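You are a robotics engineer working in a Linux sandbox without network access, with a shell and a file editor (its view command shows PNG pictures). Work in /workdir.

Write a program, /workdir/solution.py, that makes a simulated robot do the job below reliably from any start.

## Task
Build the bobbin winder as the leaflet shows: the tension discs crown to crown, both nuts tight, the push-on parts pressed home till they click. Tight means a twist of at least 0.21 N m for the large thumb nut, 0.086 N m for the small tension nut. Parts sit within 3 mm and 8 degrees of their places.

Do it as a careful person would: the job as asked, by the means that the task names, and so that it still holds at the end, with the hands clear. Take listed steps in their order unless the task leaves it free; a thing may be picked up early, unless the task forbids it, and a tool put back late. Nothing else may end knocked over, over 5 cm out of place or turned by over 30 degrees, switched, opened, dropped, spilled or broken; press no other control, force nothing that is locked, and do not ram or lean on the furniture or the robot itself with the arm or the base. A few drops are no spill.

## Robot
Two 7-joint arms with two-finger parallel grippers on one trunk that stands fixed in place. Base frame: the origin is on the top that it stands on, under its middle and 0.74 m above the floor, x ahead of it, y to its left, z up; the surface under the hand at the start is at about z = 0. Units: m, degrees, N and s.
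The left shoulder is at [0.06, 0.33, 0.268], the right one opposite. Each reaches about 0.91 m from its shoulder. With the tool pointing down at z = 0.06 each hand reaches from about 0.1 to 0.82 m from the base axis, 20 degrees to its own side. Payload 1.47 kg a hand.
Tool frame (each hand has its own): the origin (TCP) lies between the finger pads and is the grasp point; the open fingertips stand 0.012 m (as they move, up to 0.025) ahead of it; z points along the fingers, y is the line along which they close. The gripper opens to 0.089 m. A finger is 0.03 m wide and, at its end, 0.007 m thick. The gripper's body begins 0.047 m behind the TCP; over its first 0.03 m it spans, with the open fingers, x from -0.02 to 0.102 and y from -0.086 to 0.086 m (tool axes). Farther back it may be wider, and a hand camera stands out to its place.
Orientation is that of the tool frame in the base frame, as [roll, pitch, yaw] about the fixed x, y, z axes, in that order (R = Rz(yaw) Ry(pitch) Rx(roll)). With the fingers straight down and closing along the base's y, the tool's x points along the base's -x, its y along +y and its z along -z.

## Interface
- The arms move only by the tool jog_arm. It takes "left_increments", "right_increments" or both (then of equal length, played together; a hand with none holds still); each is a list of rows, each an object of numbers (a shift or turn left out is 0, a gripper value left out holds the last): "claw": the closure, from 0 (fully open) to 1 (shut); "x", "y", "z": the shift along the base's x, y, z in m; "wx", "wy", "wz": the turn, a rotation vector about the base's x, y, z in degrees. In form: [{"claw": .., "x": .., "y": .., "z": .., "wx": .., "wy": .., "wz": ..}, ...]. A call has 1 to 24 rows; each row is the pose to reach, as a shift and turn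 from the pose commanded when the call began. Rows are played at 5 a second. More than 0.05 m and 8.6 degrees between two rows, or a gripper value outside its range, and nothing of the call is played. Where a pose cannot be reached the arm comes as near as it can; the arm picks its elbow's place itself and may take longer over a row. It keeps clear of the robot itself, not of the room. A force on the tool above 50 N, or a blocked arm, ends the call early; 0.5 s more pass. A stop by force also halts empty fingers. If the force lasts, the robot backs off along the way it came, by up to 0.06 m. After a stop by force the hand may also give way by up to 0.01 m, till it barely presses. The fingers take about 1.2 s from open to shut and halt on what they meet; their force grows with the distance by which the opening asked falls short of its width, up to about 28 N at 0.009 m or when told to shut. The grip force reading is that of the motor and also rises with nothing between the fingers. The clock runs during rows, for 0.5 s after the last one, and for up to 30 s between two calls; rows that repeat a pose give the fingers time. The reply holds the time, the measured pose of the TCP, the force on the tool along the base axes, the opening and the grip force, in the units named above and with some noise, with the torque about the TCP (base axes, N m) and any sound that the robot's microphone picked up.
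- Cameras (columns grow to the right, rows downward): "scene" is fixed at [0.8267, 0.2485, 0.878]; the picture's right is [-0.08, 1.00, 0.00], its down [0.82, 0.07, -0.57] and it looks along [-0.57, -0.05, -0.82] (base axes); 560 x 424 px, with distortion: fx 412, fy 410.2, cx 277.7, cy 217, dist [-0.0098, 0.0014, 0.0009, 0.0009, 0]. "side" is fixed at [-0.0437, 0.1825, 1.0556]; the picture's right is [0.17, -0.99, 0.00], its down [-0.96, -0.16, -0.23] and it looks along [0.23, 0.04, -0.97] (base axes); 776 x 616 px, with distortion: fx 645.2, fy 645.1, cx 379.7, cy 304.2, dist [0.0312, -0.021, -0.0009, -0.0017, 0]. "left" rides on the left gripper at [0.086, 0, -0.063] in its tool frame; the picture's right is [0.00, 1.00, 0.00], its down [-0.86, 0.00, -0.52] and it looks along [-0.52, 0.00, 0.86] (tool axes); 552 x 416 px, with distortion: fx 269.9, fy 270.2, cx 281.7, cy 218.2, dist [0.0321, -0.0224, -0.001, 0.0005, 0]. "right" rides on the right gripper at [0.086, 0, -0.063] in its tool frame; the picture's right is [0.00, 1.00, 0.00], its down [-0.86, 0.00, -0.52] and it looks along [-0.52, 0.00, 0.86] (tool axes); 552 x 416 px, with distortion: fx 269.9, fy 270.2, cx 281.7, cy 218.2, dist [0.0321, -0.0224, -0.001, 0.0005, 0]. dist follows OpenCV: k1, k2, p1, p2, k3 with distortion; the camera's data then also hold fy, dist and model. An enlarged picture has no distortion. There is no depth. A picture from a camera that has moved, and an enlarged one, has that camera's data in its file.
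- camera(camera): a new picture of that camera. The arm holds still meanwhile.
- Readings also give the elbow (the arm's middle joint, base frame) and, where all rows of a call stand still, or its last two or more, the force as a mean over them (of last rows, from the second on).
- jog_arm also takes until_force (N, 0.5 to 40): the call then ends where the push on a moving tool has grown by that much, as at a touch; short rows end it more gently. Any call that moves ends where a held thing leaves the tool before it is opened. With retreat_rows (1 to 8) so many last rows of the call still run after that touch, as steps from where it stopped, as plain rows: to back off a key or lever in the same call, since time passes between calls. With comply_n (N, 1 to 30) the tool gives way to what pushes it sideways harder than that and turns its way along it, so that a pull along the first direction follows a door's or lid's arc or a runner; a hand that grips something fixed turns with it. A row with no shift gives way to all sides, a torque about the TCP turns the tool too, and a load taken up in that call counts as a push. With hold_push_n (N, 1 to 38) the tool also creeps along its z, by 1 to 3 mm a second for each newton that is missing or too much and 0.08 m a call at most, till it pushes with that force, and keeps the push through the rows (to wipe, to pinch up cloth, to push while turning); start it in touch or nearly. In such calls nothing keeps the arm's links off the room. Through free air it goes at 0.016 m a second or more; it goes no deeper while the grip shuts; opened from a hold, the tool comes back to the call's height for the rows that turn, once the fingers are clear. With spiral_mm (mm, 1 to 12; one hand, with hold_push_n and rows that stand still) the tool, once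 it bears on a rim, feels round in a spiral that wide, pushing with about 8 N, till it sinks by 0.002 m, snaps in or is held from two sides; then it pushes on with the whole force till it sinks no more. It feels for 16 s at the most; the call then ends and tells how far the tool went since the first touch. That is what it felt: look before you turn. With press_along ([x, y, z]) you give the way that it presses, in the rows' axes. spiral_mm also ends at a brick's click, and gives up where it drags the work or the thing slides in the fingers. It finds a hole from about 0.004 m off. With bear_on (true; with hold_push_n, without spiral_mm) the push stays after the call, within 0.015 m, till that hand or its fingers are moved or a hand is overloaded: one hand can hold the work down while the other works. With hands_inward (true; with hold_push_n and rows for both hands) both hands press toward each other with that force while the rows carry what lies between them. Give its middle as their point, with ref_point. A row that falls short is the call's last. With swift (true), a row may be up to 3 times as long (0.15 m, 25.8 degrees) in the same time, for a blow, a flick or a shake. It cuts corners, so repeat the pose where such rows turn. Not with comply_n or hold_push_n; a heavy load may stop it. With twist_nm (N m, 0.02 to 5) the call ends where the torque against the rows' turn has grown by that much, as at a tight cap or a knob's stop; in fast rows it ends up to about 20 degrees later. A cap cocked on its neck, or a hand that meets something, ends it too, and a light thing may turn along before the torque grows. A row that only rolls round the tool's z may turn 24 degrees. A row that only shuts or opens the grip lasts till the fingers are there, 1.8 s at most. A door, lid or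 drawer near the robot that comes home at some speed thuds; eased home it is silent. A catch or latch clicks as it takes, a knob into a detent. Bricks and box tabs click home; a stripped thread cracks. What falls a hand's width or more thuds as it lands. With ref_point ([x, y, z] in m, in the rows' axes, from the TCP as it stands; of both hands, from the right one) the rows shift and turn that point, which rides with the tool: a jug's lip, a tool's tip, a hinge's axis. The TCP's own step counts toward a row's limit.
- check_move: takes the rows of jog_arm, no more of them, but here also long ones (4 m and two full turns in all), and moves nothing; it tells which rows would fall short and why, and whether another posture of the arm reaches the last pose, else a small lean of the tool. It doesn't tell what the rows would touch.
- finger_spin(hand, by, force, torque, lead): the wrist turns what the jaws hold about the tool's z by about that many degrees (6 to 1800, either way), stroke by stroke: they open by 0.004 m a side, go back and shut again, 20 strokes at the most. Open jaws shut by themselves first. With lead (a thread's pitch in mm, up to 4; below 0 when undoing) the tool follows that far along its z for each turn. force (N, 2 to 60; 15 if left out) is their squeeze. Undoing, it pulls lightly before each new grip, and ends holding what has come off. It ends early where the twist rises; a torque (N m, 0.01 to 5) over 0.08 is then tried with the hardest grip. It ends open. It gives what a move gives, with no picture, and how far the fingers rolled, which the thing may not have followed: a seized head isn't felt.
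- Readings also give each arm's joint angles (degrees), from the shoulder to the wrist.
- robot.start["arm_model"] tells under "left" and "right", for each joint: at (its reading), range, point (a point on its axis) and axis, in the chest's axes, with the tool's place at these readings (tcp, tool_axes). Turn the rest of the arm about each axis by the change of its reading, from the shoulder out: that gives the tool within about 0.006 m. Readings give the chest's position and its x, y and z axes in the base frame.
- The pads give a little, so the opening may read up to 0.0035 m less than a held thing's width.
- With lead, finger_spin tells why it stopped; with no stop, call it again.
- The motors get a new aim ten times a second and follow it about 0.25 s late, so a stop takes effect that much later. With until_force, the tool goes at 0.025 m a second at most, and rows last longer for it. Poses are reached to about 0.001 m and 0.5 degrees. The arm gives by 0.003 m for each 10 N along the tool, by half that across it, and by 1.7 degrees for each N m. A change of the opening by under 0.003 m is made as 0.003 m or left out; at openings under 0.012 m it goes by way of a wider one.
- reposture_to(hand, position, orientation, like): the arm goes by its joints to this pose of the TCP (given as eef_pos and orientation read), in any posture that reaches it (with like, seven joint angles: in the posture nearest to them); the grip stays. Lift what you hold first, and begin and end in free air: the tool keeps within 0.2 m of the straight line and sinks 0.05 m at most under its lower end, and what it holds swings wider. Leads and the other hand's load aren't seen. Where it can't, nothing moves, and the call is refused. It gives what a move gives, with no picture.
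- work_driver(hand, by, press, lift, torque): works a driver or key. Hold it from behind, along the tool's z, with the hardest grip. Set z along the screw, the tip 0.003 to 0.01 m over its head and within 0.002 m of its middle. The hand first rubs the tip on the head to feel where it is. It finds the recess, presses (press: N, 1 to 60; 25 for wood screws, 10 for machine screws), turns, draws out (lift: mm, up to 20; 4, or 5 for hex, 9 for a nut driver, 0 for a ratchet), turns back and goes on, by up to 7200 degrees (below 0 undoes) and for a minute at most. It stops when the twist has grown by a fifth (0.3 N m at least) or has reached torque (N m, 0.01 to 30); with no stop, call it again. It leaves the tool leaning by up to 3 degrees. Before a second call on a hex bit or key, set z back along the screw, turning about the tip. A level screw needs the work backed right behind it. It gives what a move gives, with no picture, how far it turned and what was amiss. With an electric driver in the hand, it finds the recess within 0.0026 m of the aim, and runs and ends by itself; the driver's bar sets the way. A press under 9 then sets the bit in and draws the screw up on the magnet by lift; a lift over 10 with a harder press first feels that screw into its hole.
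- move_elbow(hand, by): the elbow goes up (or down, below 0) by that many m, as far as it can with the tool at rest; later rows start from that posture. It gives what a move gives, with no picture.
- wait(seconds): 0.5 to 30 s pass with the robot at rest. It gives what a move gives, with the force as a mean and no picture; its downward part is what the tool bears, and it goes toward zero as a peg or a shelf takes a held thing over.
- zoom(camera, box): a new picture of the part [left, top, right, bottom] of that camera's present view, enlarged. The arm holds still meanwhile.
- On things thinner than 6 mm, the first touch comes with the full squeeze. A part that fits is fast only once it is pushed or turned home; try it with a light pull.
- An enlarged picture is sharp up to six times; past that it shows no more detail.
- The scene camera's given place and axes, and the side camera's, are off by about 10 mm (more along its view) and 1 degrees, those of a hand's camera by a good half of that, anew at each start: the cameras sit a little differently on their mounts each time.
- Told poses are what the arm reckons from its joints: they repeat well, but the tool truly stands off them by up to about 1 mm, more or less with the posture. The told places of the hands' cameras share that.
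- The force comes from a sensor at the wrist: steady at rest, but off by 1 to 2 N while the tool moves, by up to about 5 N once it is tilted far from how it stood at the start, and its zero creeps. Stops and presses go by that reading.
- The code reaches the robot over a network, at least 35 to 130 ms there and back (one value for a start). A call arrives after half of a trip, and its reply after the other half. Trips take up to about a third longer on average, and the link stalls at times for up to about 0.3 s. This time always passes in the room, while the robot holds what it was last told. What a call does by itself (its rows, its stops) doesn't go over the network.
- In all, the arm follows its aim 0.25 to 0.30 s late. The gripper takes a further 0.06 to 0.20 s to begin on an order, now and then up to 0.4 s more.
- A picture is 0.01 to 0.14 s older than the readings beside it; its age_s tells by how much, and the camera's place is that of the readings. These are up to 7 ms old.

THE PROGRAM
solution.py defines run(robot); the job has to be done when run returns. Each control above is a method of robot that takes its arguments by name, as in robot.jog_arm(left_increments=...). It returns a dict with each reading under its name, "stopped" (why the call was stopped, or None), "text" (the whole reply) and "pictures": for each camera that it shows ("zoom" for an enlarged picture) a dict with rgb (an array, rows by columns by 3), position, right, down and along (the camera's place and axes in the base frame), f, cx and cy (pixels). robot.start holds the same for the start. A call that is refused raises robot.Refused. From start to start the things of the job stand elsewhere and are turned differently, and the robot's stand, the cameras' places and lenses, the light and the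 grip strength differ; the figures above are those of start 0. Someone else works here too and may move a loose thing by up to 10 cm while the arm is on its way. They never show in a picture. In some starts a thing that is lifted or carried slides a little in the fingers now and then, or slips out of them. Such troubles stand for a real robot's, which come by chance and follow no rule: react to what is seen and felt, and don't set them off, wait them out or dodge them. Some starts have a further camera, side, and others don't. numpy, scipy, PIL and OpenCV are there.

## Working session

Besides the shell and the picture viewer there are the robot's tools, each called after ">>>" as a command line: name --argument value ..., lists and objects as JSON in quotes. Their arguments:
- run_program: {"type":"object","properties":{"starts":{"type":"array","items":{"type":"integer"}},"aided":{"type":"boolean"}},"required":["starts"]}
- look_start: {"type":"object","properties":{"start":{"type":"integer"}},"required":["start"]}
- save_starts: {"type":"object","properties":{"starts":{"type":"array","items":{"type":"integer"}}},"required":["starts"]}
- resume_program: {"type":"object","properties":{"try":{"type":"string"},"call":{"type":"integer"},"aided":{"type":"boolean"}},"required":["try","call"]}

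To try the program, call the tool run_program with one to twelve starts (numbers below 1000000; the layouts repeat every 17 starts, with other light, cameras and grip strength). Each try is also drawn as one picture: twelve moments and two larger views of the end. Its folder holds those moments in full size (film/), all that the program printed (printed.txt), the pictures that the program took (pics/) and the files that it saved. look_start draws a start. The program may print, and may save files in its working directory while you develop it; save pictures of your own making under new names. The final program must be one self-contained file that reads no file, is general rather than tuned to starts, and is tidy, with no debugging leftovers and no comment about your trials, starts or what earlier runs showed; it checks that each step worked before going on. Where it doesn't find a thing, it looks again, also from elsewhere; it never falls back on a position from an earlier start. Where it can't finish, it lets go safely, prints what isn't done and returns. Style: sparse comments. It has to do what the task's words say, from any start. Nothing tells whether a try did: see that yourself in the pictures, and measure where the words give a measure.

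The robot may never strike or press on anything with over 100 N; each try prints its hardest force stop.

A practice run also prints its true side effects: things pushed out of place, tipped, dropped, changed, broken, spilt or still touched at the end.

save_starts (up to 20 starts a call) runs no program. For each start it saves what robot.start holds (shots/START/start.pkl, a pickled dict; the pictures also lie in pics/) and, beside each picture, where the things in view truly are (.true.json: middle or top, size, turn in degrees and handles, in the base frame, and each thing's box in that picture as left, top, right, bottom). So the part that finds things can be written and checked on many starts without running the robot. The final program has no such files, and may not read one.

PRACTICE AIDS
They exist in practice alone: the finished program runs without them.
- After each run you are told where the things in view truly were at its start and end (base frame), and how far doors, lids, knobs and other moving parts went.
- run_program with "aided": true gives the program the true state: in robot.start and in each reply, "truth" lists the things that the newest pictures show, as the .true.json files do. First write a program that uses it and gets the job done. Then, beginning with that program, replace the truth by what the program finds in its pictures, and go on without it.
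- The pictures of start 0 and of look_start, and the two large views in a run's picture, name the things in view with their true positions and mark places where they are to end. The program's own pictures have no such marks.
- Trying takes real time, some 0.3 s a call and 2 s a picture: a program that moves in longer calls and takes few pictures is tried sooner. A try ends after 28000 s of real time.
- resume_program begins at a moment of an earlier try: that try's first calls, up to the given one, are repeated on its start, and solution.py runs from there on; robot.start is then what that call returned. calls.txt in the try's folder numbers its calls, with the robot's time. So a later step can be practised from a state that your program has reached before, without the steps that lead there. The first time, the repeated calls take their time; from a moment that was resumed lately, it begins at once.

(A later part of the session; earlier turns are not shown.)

```bash
cd /workdir; cat src/60_job.py
```

```text
# ---------------------------------------------------------------- building

def common_shift(view, bodies, hiding):
    """How far from their reckoned places the picture shows these bodies, all together."""
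    x = fit(lambda x: [(view, solid, moved(pose, x)) for solid, pose in bodies], np.zeros(3), [1, 1, 0.4],
            [2, 1.2, 0.7, 0.5], hiding)
    #L log('   common shift', x)
    return x


class Job(Picker):
    """Puts the parts on, one after the other."""

    def __init__(self, robot):
        super().__init__(robot)
        self.fast, self.pressed, self.misses, self.turns = set(), set(), 0, 0

    def host_of(self, name):
        """The body that a part goes onto, with its pose on the plate."""
        host = PARTS[name].host
        if host == 'crank pin':
            return CRANK_PIN, crank_of(self.built['wheel'])
        if host in FIXTURES:
            return FIXTURES[host], on_plate(np.eye(4), host)
        return PARTS[host].solid, self.built[host]

    def home(self, name):
        """A part's place on the plate."""
        return self.host_of(name)[1] @ frame(PARTS[name].seat * Z)

    def assembly(self, hand):
        parts = [body for name, pose in self.built.items() for body in bodies_of(name, hand.plate @ pose)]
        return plate_bodies(hand.plate) + parts

    def detour(self, name):
        """How far aside a part has to come down: an arm's foot may overhang the place of the wheel's rim."""
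        axle = place_of(on_plate(self.plate, 'axle'))
        away = min(((axle - hand.foot - place_of(BULGE.pose)) * [1, 1, 0] for hand in self.hands), key=norm)
        overlap = BULGE.rounding + WHEEL.radius - norm(away)
        return unit(away) * min(overlap + 1, 3.7) * (name == 'wheel' and overlap > 0)

    def goal_of(self, name):
        part, home = PARTS[name], moved(self.plate @ self.home(name), self.detour(name))
        rise = max(part.way + 28 + 35 * self.detour(name).any(), CARRY_HEIGHT - home[2, 3])
        lifts = (0,) if name in NUTS else np.arange(0, min(part.way - 4, 37), 2)
        return Goal(home[None] if name == 'wheel' else spun(home), rise, lifts, () if name in NUTS else LEANS)

    def measure_home(self, hand, name):
        """Sees where the part in the hand has to go: by its host, or else by all that stands round it."""
        part, home, (solid, host) = PARTS[name], hand.plate @ self.home(name), self.host_of(name)
        host, tip = hand.plate @ host, apply(home, (part.way - 6 * (solid is not HOLE)) * Z)
        view = self.zoom(hand, tip, 34)
        held = bodies_of(name, view.tool @ hand.grip)
        others = [body for body in self.assembly(hand) if not np.allclose(body[1], host)] + held
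        may_lean = part.host == 'spool pin'
        solid, reach = (PIN_TIP, 6) if may_lean else (solid, 3)

        def host_at(x):
            if may_lean:
                return shifted(host, np.r_[0, 0, 0, np.degrees([-x[1], x[0], 0]) / solid.height])
            return moved(host, (*x, 0))

        def merit(x, slack=0.25):
            return view.support(solid, host_at(x), others, slack)[0] - 0.09 * norm(x) / reach

        starts = sorted(np.mgrid[-reach:reach + 1.0, -reach:reach + 1.0].reshape(2, -1).T, key=lambda x: -merit(x, 0.7))
        x = max((fit(lambda x: [(view, solid, host_at(x))], start, [1.5, 1.5], [1.2, 0.7, 0.4, 0.3], others)
                 for start in (*starts[:5], np.zeros(2))), key=merit)
        share, length = view.support(solid, host_at(x), others)
        #L log('HOME', name, x, '%.2f %.0f' % (share, length))
        if share > 0.45 and length > 12:
            sight = unit(tip - view.eye)
            if abs(sight[2]) < 0.4:  # a level view tells nothing about the distance
                x = x - unit(sight[:2]) * (unit(sight[:2]) @ x)
            if may_lean:
                self.built[part.host] = inverse(hand.plate) @ host_at(x)
            return host_at(x) @ inverse(host) @ home
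        return moved(home, common_shift(self.zoom(hand, tip, 140), self.assembly(hand), held))

    def tool_for(self, hand, pose):
        """The tool's pose that brings the held part to a pose with the least turn."""
        now = hand.aim @ hand.grip
        if hand.held != 'wheel':
            pose = frame(place_of(pose), np.degrees(np.cross(axis_of(now), axis_of(pose)))) @ moved(now, -place_of(now))
        return pose @ inverse(hand.grip)

    def carry(self, hand, name):
        """Brings the held part over its host; returns how far above its seat the fingers have to let it go."""
        for _ in range(3):
            option = self.reach(self.place_options(hand, name, hand.grip, hand.held_width, self.goal_of(name)))
            if option is None:
                break
            if not self.measure_grip(hand):
                return option.tag[1]
        self.set_down(hand)
        raise Trouble(f'the {name} cannot be put on as it was held')

    def put_on(self, hand, name):
        lift, way, snaps = self.carry(hand, name), PARTS[name].way, self.snaps
        aside = apply(frame(turn=137 * self.misses * Z), 1.1 * bool(self.misses) * X)
        home = moved(self.measure_home(hand, name), aside)
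        target, detour = self.tool_for(hand, home), self.detour(name)

        def limit(height):
            if name in (*NUTS, 'knob'):
                return 7
            if height > way - 1.2:
                return 9
            return 38 if name in PUSH_ON else 5 if height < 1.5 else 36 if name in SNUG else 12

        floor = way - 4 if name in NUTS else lift if lift else -14 if name == 'spool pin' else -2.5
        if detour.any():
            self.jog(hand, moved(target, detour + 44 * Z), step=15)
            self.ease(hand, moved(target, detour), moved(home, detour), 8, lambda height: 5, 0, 32)
        elif self.jog(hand, moved(target, (way + 6) * axis_of(home)), step=5, until_force=6):
            self.jog(hand, raised(hand.aim, 4))
        height = self.ease(hand, target, home, floor, limit, 3, way - 3)
        #L log('EASED', name, 'h %.2f' % height, 'way', way, 'lift', lift, 'snaps', self.snaps - snaps)
        if height > way - (0.7 if name in NUTS else 3) and self.snaps == snaps:
            self.misses += 1
            if self.misses % 3 == 0:
                self.withdraw(hand)
                self.set_down(hand)
            raise Trouble(f'the {name} would not go on')
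        self.built[name] = self.home(name)
        if self.snaps > snaps:
            self.fast.add(name)
        if name in NUTS:
            self.screw_down(hand, name)
        self.let_go(hand, hand.width)
        self.sort_out()

    def screw_down(self, hand, name):
        """Spins a nut down its thread, then turns it on with the hardest grip while feeling the twist."""
        pitch, least = NUTS[name]
        hand.empty()
        for _ in range(5):
            reply = self.call('finger_spin', hand=hand.side, by=1800, force=15, torque=1.3 * least, lead=pitch)
            hand.aim = hand.pose
            if reply['stopped'] or hand.pose[2, 3] < self.tool_height(hand, name, 0) - 3:
                break
        if 'no room' in (reply['stopped'] or ''):
            self.spin_in_short_strokes(hand, name)
        elif not self.can_jog(hand, hand.aim @ frame(turn=45 * Z)):
            self.jog(hand, self.roll_limit(hand, -1))
        self.call('wait', seconds=1)
        rest, twists = hand.torque[2], [0]
        self.jog(hand, hand.aim, 0, dwell=2)
        while len(twists) < 20 and max(twists) < 1.45 * least:
            self.jog(hand, hand.aim @ frame(turn=2.2 * Z), dwell=2)
            twists.append(hand.torque[2] - rest)
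        #L log('TWISTS', name, np.array(twists), 'over seat %.1f' % (hand.pose[2, 3] - self.tool_height(hand, name, 0)))
        if max(twists) > 1.2 * least:
            self.fast.add(name)

    def roll_limit(self, hand, sense):
        """How far one way, up to 45 degrees, the hand can roll about its own axis."""
        turns = (turn for turn in range(48, 3, -3) if self.can_jog(hand, hand.aim @ frame(turn=sense * turn * Z)))
        return hand.aim @ frame(turn=sense * (next(turns, 3) - 3) * Z)

    def spin_in_short_strokes(self, hand, name):
        """Turns a nut down where the wrist has little room to roll."""
        (pitch, least), width = NUTS[name], PARTS[name].holds[0].width + 6
        self.set_jaws(hand, width)
        self.jog(hand, raised(hand.aim, self.tool_height(hand, name, 1) - hand.aim[2, 3]), step=4, until_force=4)
        start, end = self.roll_limit(hand, -1), self.roll_limit(hand, 1)
        stroke = norm(turn_between(start, end))
        self.jog(hand, start)
        for _ in range(int(360 * PARTS[name].way / pitch / stroke) if stroke > 12 else 0):
            self.set_jaws(hand, 0)
            tight = self.jog(hand, end, twist_nm=least)
            self.set_jaws(hand, width)
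            self.jog(hand, start)
            if tight:
                break

    def tool_height(self, hand, name, gap):
        """The height of a hand that holds a part from above, this far over its seat."""
        hold = PARTS[name].holds[0]
        return (hand.plate @ self.home(name))[2, 3] + gap + hold.height - hold.depth + tip_reach(hold.width)

    def stand_over(self, name, tips, width, rise, yaws=YAWS):
        """Brings a hand over a part on its host; returns it and the pose with its tips that far above the seat."""
        options = []
        for hand in self.ready_hands():
            at = apply(hand.plate @ self.home(name), tips * Z) + tip_reach(width) * Z
            options += self.options(hand, [moved(downward(yaw), at) for yaw in yaws], width, rise,
                                    hand is not self.busy, near=(name, PARTS[name].host), held=('unseen',))
        option = self.reach(options)
        if option is None:
            raise Trouble(f'no hand gets over the {name}')
        return option.hand, option.pose

    def press(self, name, gap):
        """Presses a part home from above with the fingertips."""
        solid, snaps = PARTS[name].solid, self.snaps
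        bore = solid.outline[:, 0].min()
        width = bore + min(bore + 2, solid.radius - 2) if bore else 0

        def limit(height):
            return 40 if name in PUSH_ON else 36 if height > 1.5 else 8

        self.pressed.add(name)
        hand, target = self.stand_over(name, solid.height, width, gap + 45)
        self.jog(hand, raised(target, gap + 7))
        tips = frame(apply(target, tip_reach(hand.width) * Z))
        self.ease(hand, target, tips, -6, limit, 0, gap + 2)
        #L log('PRESSED', name, 'h %.2f' % (hand.pose - target)[2, 3], 'snaps', self.snaps - snaps)
        if self.snaps > snaps:
            self.fast.add(name)
        self.withdraw(hand)
        self.set_jaws(hand, 2 * solid.radius + 10)

    def screw_again(self, name, gap):
        hold = PARTS[name].holds[0]
        hand, target = self.stand_over(name, gap + hold.height - hold.depth, hold.width + 8, 45)
        if self.jog(hand, target, step=4, until_force=4):
            raise Trouble(f'the fingers do not get round the {name}')
        self.screw_down(hand, name)
        self.let_go(hand, hand.width)

    def seen_on_host(self, hand, view, name):
        """The pose on its host that suits a picture of the part best, as a change from its place, and how well."""
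        part, home = PARTS[name], hand.plate @ self.home(name)
        others = [(solid, pose) for solid, pose in self.assembly(hand) if solid is not part.solid]
        shift = common_shift(view, others, [(part.solid, home)])
        home, others = moved(home, shift), [(solid, moved(pose, shift)) for solid, pose in others]

        def share(x, slack=0.6):
            return view.support(part.solid, shifted(home, np.array(x, float)), others, slack)[0]

        def fitted(starts):
            x = fit(lambda x: [(view, part.solid, shifted(home, x))], max(starts, key=share), [0.4, 0.4, 1, 3, 3, 1],
                    [1.2, 0.7, 0.4], others)
            return x, share(x, 0.25)

        tilts = np.arange(-6, 6.1, 1.2) if name == 'spool pin' else [0]
        x, score = fitted([(0, 0, z, a, b, 0) for z in (0, 1) for a in tilts for b in tilts])
        if score < 0.6:
            tilts = (-12, 0, 12) if part.solid.height < part.solid.radius else [0]
            higher = fitted([(*z * axis_of(home), a, b, 0) for z in np.arange(1, part.way + 2)
                             for a in tilts for b in tilts])
            x, score = higher if higher[1] > score + 0.12 else (x, score)
        #L log('CHECK', name, x, '%.2f' % score)
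        return x, score

    def check_seat(self, name):
        """Sees how far a part stands above its seat, from other sides if need be."""
        part, hand, crowding = PARTS[name], self.busy, 0
        span, way = 22 + 1.1 * size_of(name), part.way
        middle = middle_of(name, self.plate @ self.home(name))
        near = norm((place_of(hand.pose) - middle)[:2]) < 40 and hand.pose[2, 3] < middle[2] + 150
        for count in range(0 if near else 1, 4):
            if count == 0:
                view = self.zoom(hand, middle, span)
            else:
                hand, view = self.look(self.ready_hands(), middle + way / 2 * Z, 150 + way, span + way,
                                       yaw_costs=crowding, skip=(name, part.host))
                if view is None:
                    break
            crowding = crowding + 5 * np.cos(np.radians(YAWS - heading(view.eye - middle)) / 2) ** 4
            x, score = self.seen_on_host(hand, view, name)
            if score > 0.5:
                if name == 'spool pin':
                    leaning = shifted(hand.plate @ self.home(name), x * [0, 0, 0, 1, 1, 0])
                    self.built[name] = inverse(hand.plate) @ leaning
                return x[2]
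        del self.built[name]
        self.fast.discard(name)
        self.last_seen[name] = middle
        self.sort_out()
        raise Trouble(f'the {name} is not in its place')

    def secure(self, name):
        """Tells whether a part is home and fast, and works at it if it is not."""
        gap = self.check_seat(name)
        drags = name in ('bush', 'wheel') and name not in self.pressed  # the nut would drag a proud one round
        proud = gap > (1.1 if drags else 2.4) and name != 'felt'  # the spool takes the felt down with it
        if proud or name in (*PUSH_ON, *NUTS) and name not in self.fast:
            (self.screw_again if name in NUTS else self.press)(name, gap)
        elif name == 'knob' and self.turns < 9 and abs(heading(self.built['wheel'][:, 0])) > 2.5 + self.turns / 2:
            self.turn_wheel()
        else:
            return True
        return False

    def find_crank(self):
        """Sees how the wheel stands, by its crank pin or by the knob on that."""
        centre = apply(self.plate @ self.built['wheel'], 20 * Z)
        toward = heading(self.plate[:3, :3] @ self.built['wheel'][:3, 0])
        hand, view = self.look(self.ready_hands(), centre, 200, 140, skip=('axle', *self.built),
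                               yaw_costs=self.random.uniform(0, 1.5, len(YAWS)) - np.cos(np.radians(YAWS - toward)))
        if view is None:
            raise Trouble('the wheel cannot be seen')
        wheel = hand.plate @ self.built['wheel']
        others = [body for body in self.assembly(hand) if body[0] not in (WHEEL, CRANK_PIN, KNOB)]
        wheel = shifted(wheel, fit(lambda x: [(view, WHEEL, shifted(wheel, x))], np.zeros(6), [1, 1, 0.5, 2, 2, 0.1],
                                   [2.5, 1.5, 0.7, 0.4], others))
        bare, capped = find_on_crank(view, wheel, CRANK_PIN), find_on_crank(view, wheel, KNOB, (0, 3, 6, 9, 12))
        score, wheel = max(bare, capped, key=lambda found: found[0])
        #L log('WHEEL', place_of(inverse(hand.plate) @ wheel), 'tilt %.1f bare %.2f capped %.2f angle %.1f' % (tilt_of(wheel), bare[0], capped[0], heading((inverse(hand.plate) @ wheel)[:, 0])))
        if score > 10:
            self.built['wheel'] = inverse(moved(hand.plate, common_shift(view, others, [(WHEEL, wheel)]))) @ wheel
            if capped[0] > bare[0]:
                self.built['knob'] = self.home('knob')
                self.forget(middle_of('knob', self.pose_of('knob')), 14)
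        self.sort_out()

    def turn_wheel(self):
        """Leads the knob between the open jaws toward the spindle, where the leaflet shows it."""
        self.turns += 1
        angle, slack = heading(self.built['wheel'][:, 0]), 3
        yaws = heading(self.plate[:, 0]) + angle + np.array([0, 180])
        hand, target = self.stand_over('knob', 25, 2 * (KNOB.radius + slack), 35, yaws)
        axle = place_of(hand.plate @ self.built['wheel'])
        turn = -np.clip(angle, -40, 40) - np.sign(angle) * np.degrees((slack + 2.3) / CRANK_RADIUS)
        if not self.jog(hand, target, step=4, until_force=4):
            self.jog(hand, frame(axle, turn * Z) @ frame(-axle) @ target, step=3, dwell=1, until_force=25)
        self.let_go(hand, hand.width)

    def take_off(self, name):
        """Lifts a part off its host again and puts it on the bench."""
        hold = PARTS[name].holds[0]
        if name in self.built:
            hand, target = self.stand_over(name, hold.height - hold.depth, hold.width + 11, PARTS[name].way + 28)
            try:
                self.grasp(hand, name, hand.plate @ self.built.pop(name), hold, target)
            except Trouble:
                self.back_off(name)
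                self.built[name] = self.home(name)
                self.check_seat(name)
                raise
        if self.busy.held:
            self.set_down(self.busy)

    def back_off(self, name):
        """Clears the hand after a mishap; a part that was lost over its host may have fallen onto it."""
        hand = self.busy
        if hand.held:
            return self.withdraw(hand)
        self.let_go(hand, max(hand.width, PARTS[name].holds[-1].width + 3))

    def build(self, name):
        """Keeps at a part till it is seen to be home."""
        self.misses, self.pressed, self.things['met'], trouble = 0, set(), [], f'the {name} does not come home'
        for _ in range(16):
            try:
                if name == 'knob' and not self.busy.held:
                    self.find_crank()
                if name in self.built:
                    if self.secure(name):
                        return
                    continue
                if not self.busy.held:
                    self.fetch(name, self.goal_of(name))
                try:
                    self.put_on(self.busy, name)
                except Trouble:
                    astray = self.last_seen[name] - place_of(self.plate @ self.home(name))
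                    if not self.busy.held and norm(astray[:2]) < 25:
                        self.built[name] = self.home(name)
                    raise
            except Trouble as mishap:
                trouble = str(mishap)
                #L print('MISHAP', TR['t'], trouble)
                self.back_off(name)
        raise Impasse(trouble)

    def leave(self):
        """Puts down whatever is still held and takes the hands up."""
        for hand in self.hands:
            if hand.held:
                self.withdraw(hand)
                self.set_down(hand)
        if self.built:
            self.look([self.busy], apply(self.plate, 30 * Z), 340, 260, skip=PARTS)


def run(robot):
    job, todo = Job(robot), list(PARTS)
    #L TR['job'] = job
    try:
        job.survey()
        #L log('LOOSE', {n: round(g.score) for n, g in job.loose.items()})
        while todo:
            #L TR['tag'] = todo[0]; log('=====', todo[0], TR['t'], time.process_time())
            if job.detour(todo[0]).any():
                print("On its bush the wheel cannot pass the arm's foot, so the bush comes off and goes in after it.")
                todo.insert(1, 'bush')
                retried(job.take_off, 'bush')
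            job.build(todo[0])
            del todo[0]
        print('The bobbin winder is built.')
    except Exception as reason:
        #L log('PRINT TRACE', __import__('traceback').format_exc())
        print(f'Stopped: {reason}. Not done:', ', '.join(todo))
    try:
        job.leave()
    except (Trouble, Impasse) as reason:
        print(f'The hands could not be cleared: {reason}.')
```

```bash
cd /workdir; cat src/20_arm.py
```

```text
# ---------------------------------------------------------------- moving

Block = namedtuple('Block', 'pose half rounding')
Option = namedtuple('Option', 'cost hand tag width pose hover joints low_joints')
FULL_OPENING = 89
SELF_CLEARANCE = 18  # about how near the robot lets its parts come to each other
NOTHING = np.zeros((0, 4))
JOINT_STIFFNESS = np.array([790, 1140, 1140, 1540, 450, 550, 220])  # N m a radian

# Spheres round the links of the right arm as it stands straight up: link, x, y, z from its foot, radius.
ARM_SPHERES = np.array([
    [0, 15, 0, 62, 64], [0, 0, 0, 120, 50], [1, 0, 0, 180, 50], [1, 0, 0, 225, 50], [1, 0, -4, 268, 54],
    [2, 0, 76, 268, 50], [2, 0, 80, 320, 46], [2, 0, 76, 378, 48], [2, 0, 0, 380, 50], [2, 0, 0, 445, 46],
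    [3, 5, 0, 500, 46], [3, 52, 5, 561, 48], [4, 52, -70, 561, 44], [4, 20, -75, 605, 40],
    [4, -20, -70, 655, 44], [4, -25, 0, 660, 46], [4, -25, 0, 715, 42], [5, -25, 0, 760, 42],
    [5, -25, -35, 800, 38], [5, -25, -65, 850, 34], [5, -25, -62, 904, 42], [6, -25, 0, 904, 42],
    [6, -65, 0, 905, 42], [6, -101, 0, 890, 44], [6, -101, 0, 950, 42]], float)
ARM_LINK = ARM_SPHERES[:, 0].astype(int)


def cylinder(foot, radius, height):
    return Block(foot @ frame(height / 2 * Z), (0, 0, height / 2), radius)


def box(base, low, high):
    low, high = np.array(low, float), np.array(high, float)
    return Block(base @ frame((low + high) / 2), (high - low) / 2, 0)


MAST = [cylinder(frame(), 50, 45), cylinder(frame(), 38, 92), box(frame(), (-120, -25, 88), (72, 25, 108)),
        cylinder(frame((0, 0, 100), -16.7 * Y), 21, 800), box(frame(), (-330, -110, 820), (-100, 110, 1000))]
BULGE = cylinder(frame((15.5, 0, 20)), 63.5, 80)
FOOT = [cylinder(frame(), 64, 12), BULGE, box(frame(), (-110, -30, 0), (0, 30, 55))]


def distances(blocks, spheres):
    """The gap from each sphere (x, y, z, radius) to the nearest of the blocks."""
    gaps, centres = np.full(spheres.shape[:-1], 150.0), spheres[..., :3].reshape(-1, 3)
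    low, high = centres.min(0, initial=1e4) - 150, centres.max(0, initial=-1e4) + 150
    for pose, half, rounding in blocks:
        if norm(np.clip(place_of(pose), low, high) - place_of(pose)) > sum(half) + rounding:
            continue
        local = abs((spheres[..., :3] - place_of(pose)) @ pose[:3, :3]) - half
        x, y, z = np.moveaxis(local, -1, 0)
        across = np.hypot(np.maximum(x, 0), np.maximum(y, 0)) + np.minimum(np.maximum(x, y), 0) - rounding
        outside = np.hypot(np.maximum(across, 0), np.maximum(z, 0))
        gaps = np.minimum(gaps, outside + np.minimum(np.maximum(across, z), 0))
    return gaps - spheres[..., 3]


def carried(poses, spheres):
    centres = np.einsum('nij,kj->nki', poses[:, :3, :3], spheres[:, :3]) + place_of(poses)[:, None]
    return np.concatenate([centres, np.broadcast_to(spheres[:, 3:], (*centres.shape[:2], 1))], -1)


def sphere_gap(a, b):
    gaps = norm(a[:, :, None, :3] - b[:, None, :, :3]) - a[:, :, None, 3] - b[:, None, :, 3]
    return gaps.min((1, 2))


def finger_spheres(width):
    tip, y = tip_reach(width), width / 2
    half = [(x, y + 3.5, tip - back, 3.5) for x in (-11.5, -4, 4, 11.5) for back in (3.5, 12)]
    half += [(x, y + 6, tip - back, 6) for x in (-9.5, 0, 9.5) for back in (23, 35)]
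    half += [(x, y + out, tip - 0.5, 0.5) for x in (-14.5, 14.5) for out in (0.5, 6.5)]
    return np.vstack([half, np.array(half) * [1, -1, 1, 1]])


def palm_spheres(width):
    tip, y = tip_reach(width), width / 2
    half = [(0, y + 10, tip - 43, 12), (0, y + 25, tip - 53, 12), (0, y + 38, tip - 65, 13), (0, 31, -59, 24),
            (14, 43, -46, 10), (-14, 43, -46, 10), (14, 16, -46, 10), (-14, 16, -46, 10), (0, 24, -90, 32),
            (0, 16, -122, 40)]
    middle = [(0, 0, -59, 24), (0, 0, -160, 44), (-42, 0, -88, 22), (-42, 0, -106, 22), (92, 0, -72, 27),
              (70, 0, -96, 11), (52, 0, -110, 11), (0, -48, -152, 14)]
    return np.vstack([half, np.array(half) * [1, -1, 1, 1], middle])


def length_of(postures):
    """About how far the hand travels through these postures."""
    return (abs(np.diff(postures, axis=0)) @ [600, 600, 450, 450, 250, 250, 110]).sum()


def downward(yaw, tilt=0):
    """Fingers down with the camera toward yaw; a positive tilt lowers the camera."""
    return frame(turn=yaw * Z) @ frame(turn=tilt * Y) @ frame(turn=180 * X)


class Hand:
    """One arm: its kinematics, its latest readings and what is known of its camera."""

    def __init__(self, start, side):
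        model = start['arm_model'][side]
        chest = 1000 * np.array(start['chest position'])
        self.side, self.limits = side, np.radians(model['range']) + [0.07, -0.07]
        self.points, self.axes = 1000 * np.array(model['point']) + chest, unit(np.array(model['axis'], float))
        tool = frame(1000 * np.array(model['tcp']) + chest)
        tool[:3, :3] = Rotation.from_matrix(np.array(model['tool_axes']).T).as_matrix()
        upright = self.links(-np.radians([model['at']]))[0]
        self.tool = upright[7] @ tool
        self.points = np.array([apply(link, point) for link, point in zip(upright, self.points)])
        self.axes = np.array([link[:3, :3] @ axis for link, axis in zip(upright, self.axes)])
        self.foot, self.sense = self.points[0] * [1, 1, 0], np.sign(self.axes[0, 2])
        self.shape = np.c_[ARM_SPHERES[:, 1:4] * [1, self.sense, 1] + self.foot, ARM_SPHERES[:, 4]]
        self.mount, self.plate, self.hover, self.balked = np.eye(4), None, 0, []
        self.empty()
        self.read(start)
        self.aim = self.pose

    def empty(self):
        self.held, self.held_width, self.grip, self.came_from, self.load = None, 0, None, None, NOTHING

    def read(self, reply):
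        if self.side + '_eef_pos' in reply:
            self.pose = frame(1000 * np.array(reply[self.side + '_eef_pos']))
            self.pose[:3, :3] = Rotation.from_euler('xyz', reply[self.side + '_orientation'], True).as_matrix()
            self.joints = np.radians(reply[self.side + '_joint angles'])
            self.width = 1000 * reply[self.side + '_width']
            self.force = np.array(reply[self.side + '_contact_force'])
            self.torque = np.array(reply[self.side + '_ft_torque'])

    def links(self, joints):
        links = np.tile(np.eye(4), (len(joints), 8, 1, 1))
        for j in range(7):
            cross, step = np.cross(np.eye(3), self.axes[j]), links[:, j + 1]
            angle = joints[:, j, None, None]
            step[:, :3, :3] += np.sin(angle) * cross + (1 - np.cos(angle)) * (cross @ cross)
            step[:, :3, 3] = self.points[j] - step[:, :3, :3] @ self.points[j]
            links[:, j + 1] = links[:, j] @ step
        return links

    def tools(self, joints):
        return self.links(joints)[:, 7] @ self.tool

    def spheres(self, joints):
        links = self.links(joints)[:, ARM_LINK]
        centres = np.einsum('nkij,kj->nki', links[..., :3, :3], self.shape[:, :3]) + place_of(links)
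        return np.concatenate([centres, np.broadcast_to(self.shape[:, 3:], (*centres.shape[:2], 1))], -1)

    def hinges(self, links, points):
        """Each joint's axis, and how fast it moves a point that rides on the tool."""
        axes = np.einsum('njab,jb->nja', links[:, :7, :3, :3], self.axes)
        pivots = np.einsum('njab,jb->nja', links[:, :7, :3, :3], self.points) + place_of(links[:, :7])
        return axes, np.cross(axes, points[:, None] - pivots)

    def give(self):
        """How the tool shifts and turns for each newton that pushes it up."""
        (axes,), (speeds,) = self.hinges(self.links(self.joints[None]), place_of(self.pose)[None])
        angles, along = speeds[:, 2] / 1000 / JOINT_STIFFNESS, axis_of(self.pose)
        return np.r_[angles @ speeds + 0.11 * Z + 0.17 * along[2] * along, np.degrees(angles @ axes)]

    def solve(self, poses, joints, swivel=None, rounds=30):
        """Joint angles for the poses, from a first guess, and which of them got there."""
        joints = np.array(joints, float)
        for count in range(rounds):
            links = self.links(joints)
            tools = links[:, 7] @ self.tool
            turn = Rotation.from_matrix(poses[:, :3, :3] @ tools[:, :3, :3].transpose(0, 2, 1)).as_rotvec()
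            error = np.c_[place_of(poses - tools) / 300, turn]
            axes, speeds = self.hinges(links, place_of(tools))
            slopes = np.concatenate([speeds / 300, axes], 2)
            step = np.zeros_like(joints)
            if swivel is not None and count < rounds - 6:
                step[:, 2] = 0.7 * (swivel - joints[:, 2])
            rest = error - np.einsum('nj,njk->nk', step, slopes)
            damped = slopes.transpose(0, 2, 1) @ slopes + 1e-3 * np.eye(6)
            step += (slopes @ np.linalg.solve(damped, rest[..., None]))[..., 0]
            joints += step * np.minimum(1, 0.5 / (abs(step).max(1, keepdims=True) + 1e-9))
            joints[:, :6] = np.clip(joints[:, :6], *self.limits[:6].T)
            joints[:, 6] = (joints[:, 6] + np.pi) % (2 * np.pi) - np.pi
        return joints, (norm(error) < 3e-3) & (abs(joints[:, 6]) < self.limits[6, 1])

    def postures(self, poses, swivel):
        wrist = place_of(poses) - 240 * axis_of(poses) - self.foot
        guess = np.tile([0, -0.2, 0, 1.9, 0, 1.4, 0], (len(poses), 1))
        guess[:, 0] = self.sense * np.arctan2(wrist[:, 1], wrist[:, 0]) - 0.8 * swivel
        guess[:, 2] = swivel
        tools = self.tools(guess)
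        guess[:, 6] = np.sign(self.axes[6] @ axis_of(self.tool)) * np.arctan2(
            (poses[:, :3, 0] * tools[:, :3, 1]).sum(1), (poses[:, :3, 0] * tools[:, :3, 0]).sum(1))
        return self.solve(poses, guess, swivel)


class Rig:
    """The robot's controls, with moves planned round the things that are known."""

    def __init__(self, robot):
        self.robot, self.busy, self.snaps, self.still = robot, None, 0, False
        self.hands = [Hand(robot.start, side) for side in ('left', 'right')]
        feet = [block._replace(pose=moved(block.pose, hand.foot)) for hand in self.hands for block in FOOT]
        self.things = {'bench': [box(frame(), (-2000, -2000, -200), (2000, 2000, 0))], 'mast': MAST, 'feet': feet}
        self.random, self.last_seen = np.random.default_rng(0), {}

    def other(self, hand):
        return self.hands[hand is self.hands[0]]

    def call(self, control, **arguments):
        try:
            reply = getattr(self.robot, control)(**arguments)
        except self.robot.Refused as refusal:
            raise Trouble(f'{control} was refused: {refusal}') from refusal
        self.still = control in ('wait', 'zoom')
        self.snaps += any(line.startswith('heard') and ('snap' in line or 'click' in line)
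                          for line in reply['text'].splitlines())
        for hand in self.hands:
            hand.read(reply)
        return reply

    def blocks(self, skip=()):
        return [block for name, blocks in self.things.items() if name not in skip for block in blocks]

    def hand_room(self, poses, width, load=NOTHING, near=(), held=()):
        """The room round a hand; its fingers may touch the things in near, and all of it those in held."""
        fine = carried(poses, np.vstack([finger_spheres(width), load]))
        return np.minimum(distances(self.blocks((*near, *held)), fine).min(1),
                          distances(self.blocks(held), carried(poses, palm_spheres(width))).min(1))

    def arm_room(self, hand, joints, width, other_joints=None):
        """The room between an arm and the things, and between it and the robot itself."""
        links, other = hand.spheres(joints), self.other(hand)
        palm = carried(hand.tools(joints), np.vstack([palm_spheres(width), finger_spheres(width)[::7], hand.load]))
        outer = np.concatenate([links[:, ARM_LINK >= 5], palm], 1)
        moving = np.concatenate([links[:, ARM_LINK >= 2], palm], 1)
        rest = (other.spheres(other.joints[None])[:, ARM_LINK < 2] if other_joints is None
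                else self.body(other, other_joints))
        things = distances(self.blocks(('feet',)), links[:, ARM_LINK >= 2]).min(1) - 10
        return things, np.minimum(sphere_gap(outer, links[:, ARM_LINK <= 2]), sphere_gap(moving, rest))

    def body(self, hand, joints):
        joints = np.atleast_2d(joints)
        hand_shape = np.vstack([palm_spheres(FULL_OPENING), finger_spheres(FULL_OPENING)[::7]])
        return np.concatenate([hand.spheres(joints), carried(hand.tools(joints), hand_shape)], 1)

    def options(self, hand, poses, width, rise=0, costs=0, near=(), held=()):
        """The poses that a hand can take, coming straight down from rise above them; the best first."""
        poses = np.array(poses).reshape(-1, 4, 4)
        costs, rise = np.broadcast_to(costs, len(poses)), np.broadcast_to(rise, len(poses))
        room, found = np.where(norm(place_of(poses) - hand.foot) < 900, 150.0, 0), []
        for share in np.linspace(0, 1, 1 + int(np.ceil(rise.max(initial=0) / 15))):
            index = np.flatnonzero(room > 0.5)
            level = raised(poses, share * rise)[index]
            room[index] = np.minimum(room[index], self.hand_room(level, width, near=near, held=held))
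        index = np.flatnonzero(room > 0.5)
        for swivel in (0, -0.7, 0.7) if len(index) else ():
            hovers = raised(poses, rise)[index]
            high, reached = hand.postures(hovers, swivel)
            low, reached_low = hand.solve(poses[index], high, rounds=8)
            things, robot = np.minimum(self.arm_room(hand, high, width), self.arm_room(hand, low, width))
            gaps, shunned = np.minimum(things, robot), 1 - np.tanh((robot - SELF_CLEARANCE) / 4)
            strain = np.maximum(abs(low - hand.limits.mean(1)) - np.diff(hand.limits).T / 2 + 0.3, 0).sum(1)
            balked = sum((abs(hovers - pose)[:, :3] < (0.2, 0.2, 0.2, 15)).all((1, 2)) for pose in hand.balked)
            cost = (costs[index] + 4 * np.exp(-room[index] / 4) + 4 * np.exp(-np.maximum(gaps, -20) / 15) + 6 * shunned
                    + 4 * strain + 3 * balked + 0.3 * abs(high - hand.joints).max(1) + 0.4 * abs(swivel)
                    + (norm(place_of(hovers) - hand.foot) / 620) ** 6)
            good = reached & reached_low & (gaps > -8) & (abs(high - low).max(1) < 1)
            found += [Option(cost[k], hand, index[k], width, poses[index[k]], hovers[k], high[k], low[k])
                      for k in np.flatnonzero(good)]
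        return sorted(found, key=lambda option: option.cost)

    def route(self, hand, goal):
        """Postures that lead to the goal, as low as the things between allow."""
        def room(joints):
            things, robot = self.arm_room(hand, joints, hand.width, self.other(hand).joints)
            return np.c_[self.hand_room(hand.tools(joints), hand.width, hand.load), things, robot]

        def free(a, b):
            sweep = np.linspace(a, b, int(length_of([a, b]) / 18) + 2)
            return all((room(part) >= need).all() for part in (sweep[::4], sweep))

        ends = np.array([hand.joints, goal])
        need = np.minimum(room(ends).min(0) - 1.5, [12, 10, SELF_CLEARANCE + 7])
        if free(*ends):
            return [goal]
        poses, trees = hand.tools(ends), [[ends[:1]], [ends[1:]]]
        for lift in (25, 55, 90, 140, 220):
            heights = np.maximum(poses[:, 2, 3].min() + lift - poses[:, 2, 3], 0)
            stops, reached = hand.solve(raised(poses, heights), ends, rounds=12)
            good = [reached[k] and free(ends[k], stops[k]) for k in (0, 1)]
            for k in np.flatnonzero(good):
                trees[k].append(np.array([ends[k], stops[k]]))
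            first, last = trees[0][-1], trees[1][-1]
            if any(good) and free(first[-1], last[-1]):
                return [*first[1:], *last[::-1]]
        best, longest = None, np.inf
        for count in range(400):
            first, last = (tree[self.random.integers(len(tree))][-1] for tree in trees)
            share = np.clip(self.random.normal(0.5, [0.3] * 6 + [0.6]), 0, 1)
            via = first + share * (last - first) + self.random.normal(0, min(0.1 + count / 200, 0.5), 7)
            via = np.clip(via, *hand.limits.T)
            if length_of([ends[0], via, ends[1]]) < longest and free(via, via):
                ways = [sorted((np.vstack([path, via]) for path in tree), key=length_of)[:5] for tree in trees]
                first, last = (next((path for path in paths if free(*path[-2:])), None) for paths in ways)
                for tree, path in zip(trees, (first, last)):
                    tree += [] if path is None else [path]
                if first is not None and last is not None and length_of(first) + length_of(last) < longest:
                    best, longest = [*first[1:], *last[-2::-1]], 0.95 * (length_of(first) + length_of(last))
        return best

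    def swing(self, hand, joints, pose=None, halvings=2):
        """Moves the arm by its joints, in shorter legs if need be; where a pose is given, any posture of it will do."""
        start, target = hand.pose, hand.tools(joints[None])[0] if pose is None else pose
        try:
            reply = self.call('reposture_to', hand=hand.side, position=(place_of(target) / 1000).tolist(),
                              orientation=Rotation.from_matrix(target[:3, :3]).as_euler('xyz', True).tolist(),
                              like=np.degrees(joints).tolist())
        except Trouble:
            return (halvings > 0 and self.swing(hand, (hand.joints + joints) / 2, None, halvings - 1)
                    and self.swing(hand, joints, pose, halvings - 1))
        arrived = not reply['stopped'] and norm(place_of(hand.pose - target)) < 10
        hand.aim = target if arrived else hand.pose
        self.check_hold(hand, reply)
        if reply['stopped']:
            way = unit(place_of(target - start))
            self.things['met'] = [cylinder(frame(place_of(hand.pose) + 60 * way - 40 * Z), 40, 80)]
            self.jog(hand, moved(hand.aim, -min(40, norm(place_of(hand.pose - start))) * way))
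            raise Trouble('the arm met something')
        return arrived and (pose is not None or abs(hand.joints - joints).max() < 0.4)

    def travel(self, hand, goal, pose):
        """Takes the arm to a posture through free air, planning anew if a leg fails; tells whether it got there."""
        for _ in range(3):
            stops = self.route(hand, goal)
            if stops is None:
                break
            if all(min(abs(joints - hand.joints).max(), abs(joints - goal).max()) < 0.02 or self.swing(hand, joints)
                   for joints in stops[:-1]):
                return self.swing(hand, goal, pose)
        return False

    def check_hold(self, hand, reply):
        if hand.held and (hand.width < 0.6 * hand.held_width or 'left the tool' in (reply['stopped'] or '')):
            name, self.last_seen[hand.held] = hand.held, place_of(hand.pose @ hand.grip)
            hand.empty()
            raise Trouble(f'the {name} slipped out of the fingers')

    def make_room(self, hand, postures):
        """Parks the other arm out of the way of these postures; tells whether they are clear."""
        other, busy = self.other(hand), self.body(hand, postures).reshape(1, -1, 4)

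        def gap(joints):
            return sphere_gap(self.body(other, joints)[:, 5:], busy)[0]

        if gap(other.joints) < 50:
            poses = [moved(downward(yaw + turn), other.foot + apply(frame(turn=yaw * Z), (reach, 0, height)))
                     for yaw in np.sign(other.foot[1]) * np.arange(-60, 121, 15)
                     for reach, height in ((200, 330), (270, 420), (360, 380)) for turn in range(0, 360, 90)]
            options = [option for option in self.options(other, poses, other.width)[:150]
                       if gap(option.joints) > gap(other.joints) + 8]
            options.sort(key=lambda option: option.cost + 9 * np.exp(-gap(option.joints) / 50))
            any(self.travel(other, option.joints, option.hover) for option in options[:12:3])
        return gap(other.joints) > 3

    def reach(self, options):
        """Goes to the hover of the best option that works out, sets empty jaws for it, and returns that option."""
        failed = []
        for option in sorted(options, key=lambda option: option.cost):
            hand = option.hand
            alike = sum(2 if abs(option.joints - tried.joints).max() < 0.4
                        else norm(turn_between(option.pose, tried.pose)) < 14 for tried in failed if tried.hand is hand)
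            if alike > 1 or len(failed) > 5:
                continue
            if not hand.held and hand.width > option.width + 2:
                self.set_jaws(hand, option.width)
            postures = np.vstack([np.linspace(hand.joints, option.joints, 6), option.low_joints])
            if ((self.make_room(hand, postures) or self.make_room(hand, postures[-2:]))
                    and self.travel(hand, option.joints, option.hover) and self.can_jog(hand, option.pose)):
                self.busy, hand.hover = hand, option.hover[2, 3]
                if not hand.held and hand.width < option.width - 2:
                    self.set_jaws(hand, option.width)
                return option
            failed.append(option)
            hand.balked.append(option.hover)
        return None

    def rows(self, hand, target, width=None, step=40):
        shift, turn = place_of(target - hand.aim), turn_between(hand.aim, target)
        count = int(np.clip(np.ceil(max(norm(shift) / step, norm(turn) / 8)), 1, 22))
        claw = {} if width is None else {'claw': float(np.clip(1 - width / FULL_OPENING, 0, 1))}
        return [dict(zip(('x', 'y', 'z', 'wx', 'wy', 'wz'), (np.r_[shift / 1000, turn] * k / count).tolist()), **claw)
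                for k in range(1, count + 1)]

    def can_jog(self, hand, target):
        if max(norm(place_of(target - hand.pose)), norm(turn_between(hand.pose, target))) < 3:
            return True
        reply = self.robot.check_move(**{hand.side + '_increments': self.rows(hand, target)})
        return 'fall short' not in reply['text']

    def jog(self, hand, target, width=None, step=40, dwell=0, **manner):
        """Moves straight to a target; tells whether something stopped the move."""
        rows = self.rows(hand, target, width, step)
        reply = self.call('jog_arm', **{hand.side + '_increments': (rows + rows[-1:] * dwell)[:24]}, **manner)
        if reply['stopped']:
            way = unit(place_of(target - hand.aim))
            target = moved(target, way * (way @ place_of(hand.pose - target)))
        slack = 3 + 0.6 * norm(hand.force)
        astray = norm(place_of(hand.pose - target)) > slack or norm(turn_between(hand.pose, target)) > slack
        hand.aim = hand.pose if astray else target
        self.check_hold(hand, reply)
        return bool(reply['stopped'])

    def set_jaws(self, hand, width):
        self.jog(hand, hand.aim, width, dwell=1)

    def withdraw(self, hand):
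        """Goes straight up to the height from which the hand came down."""
        if hand.hover > hand.aim[2, 3] + 1:
            self.jog(hand, raised(hand.aim, hand.hover - hand.aim[2, 3]))

    def ease(self, hand, target, home, floor, limit, twist=0, slow_to=0):
        """Works a hand down the axis of `home`, where the thing that it pushes lies when the tool is at the target.

        The steps are short down to the height slow_to and wherever there is a push. They allow for the arm's give and
        yield to side forces, and a thing that sticks is twisted to and fro. It ends at the height floor, at a snap,
        or stuck under more than limit(height) newtons, and returns the height.
        """
        grip, rest, give, snaps = inverse(target) @ home, hand.force, hand.give(), self.snaps
        drift, before = np.zeros(6), np.inf
        for count in range(70):
            (*astray, height), push = place_of(inverse(home) @ hand.pose @ grip), hand.force - rest
            stuck, before = push[2] > 2 and before - height < 0.6, height
            #L log('   ease h %.2f' % height, 'off', np.array(astray), 'F', push, 'drift', drift[:2], 'rot', turn_between(target, hand.pose), 'w %.1f' % hand.width, 'stuck' * int(stuck))
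            if height < floor + 0.3 or self.snaps > snaps or push[2] > limit(height) + 4 * (not stuck):
                break
            drift[:2] = np.clip(drift[:2] + 0.12 * push[:2] - 0.5 * home[:2, :2] @ astray, -3, 3)
            free = push[2] < 2 and slow_to > height > max(floor, 0) + 7
            step = height - max(floor, 0) - 3 if free else min(2 - 0.5 * stuck, height - floor)
            level = place_of(inverse(home) @ hand.aim @ grip)[2] - step
            pose = home @ frame(level * Z, (stuck and push[2] > 5) * (-1) ** count * twist * Z) @ inverse(grip)
            sag = give * [1, 1, 0, 1, 1, 1] * (max(push[2], 0) + stuck * step / give[2])
            if not free:
                self.jog(hand, shifted(pose, drift - sag), dwell=1)
            elif self.jog(hand, shifted(pose, drift), step=4, until_force=4):
                slow_to = place_of(inverse(home) @ hand.pose @ grip)[2] - 4
        if norm(push) > 3:
            self.jog(hand, shifted(home @ frame(height * Z) @ inverse(grip), drift), step=4)
        return height

    def zoom(self, hand, point, span):
        """A picture, about span mm high, of a point as the hand's camera sees it now."""
        if not self.still:
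            self.call('wait', seconds=0.5)
        picture = self.robot.start['pictures'][hand.side]
        size = np.array(np.shape(picture['rgb'])[1::-1])
        local = apply(inverse(hand.pose @ CAMERA @ hand.mount), point)
        depth = max(local[2], 20)
        half = size / 2 * np.clip(span * picture['f'] / depth / size[1], 1 / 6, 0.99)
        middle = np.clip(local[:2] / depth * picture['f'] + (picture['cx'], picture['cy']), half + 1, size - half - 1)
        corners = np.r_[middle - half, middle + half].round().astype(int)
        reply = self.call('zoom', camera=hand.side, box=corners.tolist())
        return View(reply['pictures']['zoom'], hand.mount, hand.pose, hand.width)

    def in_sight(self, eyes, point, skip=()):
        """The least gap between the lines of sight to a point and the things in the way."""
        rays = np.atleast_2d(np.array(eyes) - point)
        line = np.atleast_2d(point)[:, None] + rays[:, None] * np.linspace(0.1, 0.8, 22)[:, None]
        line = np.concatenate([line, np.zeros((*line.shape[:2], 1))], -1)
        columns = [cylinder(frame(hand.foot), 52, 320) for hand in self.hands]
        return distances(self.blocks(('bench', 'plate', 'board', *skip)) + columns, line).min(1)
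```

```bash
cd /workdir; cat dev/x_lean.py; cat dev/x_cfg.py; echo ------; cat dev/x_nudge.py; echo -----; cat dev/x_drop.py
```

```text
def run(robot):
    job = TR['job'] = Job(robot); job.survey()
    def attempt(NAME, lean, inset, ask, after):
        wide = PARTS[NAME].holds[0].width
        if not job.sure_of(NAME): job.find(NAME)
        def tool(yaw, pose):
            t = downward(yaw, -lean); back = downward(yaw)[:3, 0] * -1
            at = middle_of(NAME, pose) * [1, 1, 0] + job.support_under(place_of(pose))[1] * Z
            return moved(t, at - inset * back - apply(t, (-15 * (lean > 0), 0, tip_reach(wide))))
        poses = [raised(tool(yaw, job.loose[NAME].pose), 2) for yaw in YAWS]
        option = job.reach([o for h in job.ready_hands() for o in job.options(h, poses, wide + 11, 50, 2.0 * (h is not job.busy), near=(NAME, 'bench', 'plate', 'board'), held=('unseen',))])
        if option is None: return print(lean, 'no option')
        h = option.hand; job.inspect(h, NAME); pose = job.loose[NAME].pose
        target = tool(YAWS[option.tag], pose)
        job.jog(h, raised(target, 8)); job.jog(h, raised(target, 2), step=4, until_force=4)
        job.jog(h, raised(target, -5), step=1, until_force=3)
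        touch = h.pose[2, 3] - target[2, 3]
        job.jog(h, moved(target, (h.aim[2, 3] - target[2, 3] + after) * Z), dwell=1)
        f, off = h.force[2], norm(place_of(h.pose - target)[:2])
        if ask < 0:
            r = job.call('finger_spin', hand=h.side, by=-12, force=-ask, lead=-1); h.aim = h.pose
            log('SPIN', r['text'][:400])
        else:
            job.jog(h, h.aim, wide + 4.5, dwell=1); job.jog(h, h.aim, wide - ask, dwell=3)
        w, z, f2 = h.width, h.pose[2, 3] - target[2, 3], h.force[2]
        job.jog(h, raised(h.aim, 6), step=2); job.jog(h, raised(h.aim, 25))
        job.zoom(h, apply(h.pose, 25 * Z), 70)
        t = [round(1000 * t['centre'][2] - place_of(pose)[2]) for t in TR['last']['truth'] if NAME.split()[-1] in t['name'] and norm(1000 * np.array(t['centre'][:2]) - pose[:2, 3]) < 30]
        print(NAME[0], lean, inset, ask, after, 'w%.1f' % w, t, 'OK' * int(bool(t) and t[0] > 25))
        if h.width > 15 and t and t[0] > 20:
            job.jog(h, raised(h.aim, -24)); job.jog(h, raised(h.aim, -6), step=1.5, until_force=3)
        job.jog(h, h.aim, wide + 11, dwell=1); job.withdraw(h)
        job.last_seen[NAME] = middle_of(NAME, pose); job.forget_part(NAME)
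    try:
        for NAME in NAMES:
            goal = job.bench_goal(job.rests(NAME)[0], (0, 2, 4, 6, 8))
            job.set_down(job.fetch(NAME, goal), [goal])
            for args in TRIALS:
                try: attempt(NAME, *args)
                except (Trouble, Impasse) as e: print(args, e); job.withdraw(job.busy)
    finally:
        dump(job)
NAMES = ['washer', 'lower disc']
TRIALS = [(lean, inset, 0, 0.6) for _ in range(2) for lean, inset in ((30, -1), (45, 0), (55, 0.7), (63, 0.5), (63, 1.5), (70, 1), (70, 2.5))]
------


def run(robot):
    job, hand = restore0(robot, 35, 53, 90)
    try:
        job.build('tyre')
    finally:
        print('done', TR['t'], time.process_time()); dump(job)
-----


# ======== dev: lets parts fall on purpose, to practise the recovery
DROP = dict(rng=None, todo=None, since=0)
CHANCE = {n: 0.3 for n in PARTS}
CHANCE.update({'large nut': 0.7, 'lower disc': 0.7, 'upper disc': 0.7, 'stopper': 0.6, 'knob': 0.5, 'wheel': 0.15, 'guide post': 0.4, 'spool pin': 0.4})
_carry0 = Job.carry
def _carry(self, hand, name):
    if DROP['rng'] is None:
        DROP['rng'] = np.random.default_rng(int(1e3 * abs(self.plate[0, 3])) + 1)
        DROP['todo'] = {n for n in PARTS if DROP['rng'].uniform() < CHANCE[n]}
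    rng = DROP['rng']
    if name in DROP['todo']:
        DROP['todo'].discard(name)
        here, there = place_of(hand.pose), place_of(self.plate @ self.home(name))
        share = rng.uniform(0, 0.85) * (rng.uniform() < 0.7)
        at = here + share * (there - here) * [1, 1, 0]
        turn = rng.uniform(25, 60) * (rng.uniform() < 0.5 and name != 'wheel')
        poses = [moved(frame(turn=yaw * Z) @ moved(hand.aim, -place_of(hand.aim)) @ frame(turn=s * turn * Y), at + dz * Z) for yaw in YAWS for s in (1, -1) for dz in (0, 25, 50)]
        costs = [dz / 10 for yaw in YAWS for s in (1, -1) for dz in (0, 25, 50)]
        self.reach(self.options(hand, poses, hand.width, costs=costs, held=(name,)))
        way = 20 * unit((there - here) * [1, 1, 0]) * (share > 0)
        width = hand.width
        log('DROP', name, place_of(hand.pose @ hand.grip), 'turn %.0f' % turn)
        builtins.print('DROP', name, round(TR['t']))
        self.last_seen[name] = place_of(hand.pose @ hand.grip); hand.empty()
        self.jog(hand, moved(hand.aim, way), width + 7, step=5)
        raise Trouble(f'the {name} was dropped')
    return _carry0(self, hand, name)
Job.carry = _carry
_build0 = Job.build
def _build(self, name):
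    DROP['since'], DROP['cpu'] = TR['t'], time.process_time()
    try:
        _build0(self, name)
    except Impasse as e:
        print('GAVE UP', name, e)
        DROP['since'], DROP['cpu'] = TR['t'], time.process_time()
        if self.busy.held:
            self.withdraw(self.busy); self.set_down(self.busy)
        if name in ('bush', 'spindle', 'wheel', 'spool pin'): raise
Job.build = _build
_fetch0 = Job.pick
def _pick(self, name, goal):
    if TR['t'] - DROP['since'] > 1100 or time.process_time() - DROP.get('cpu', 1e9) > 1500: raise Impasse('time cap')
    return _fetch0(self, name, goal)
Job.pick = _pick
```

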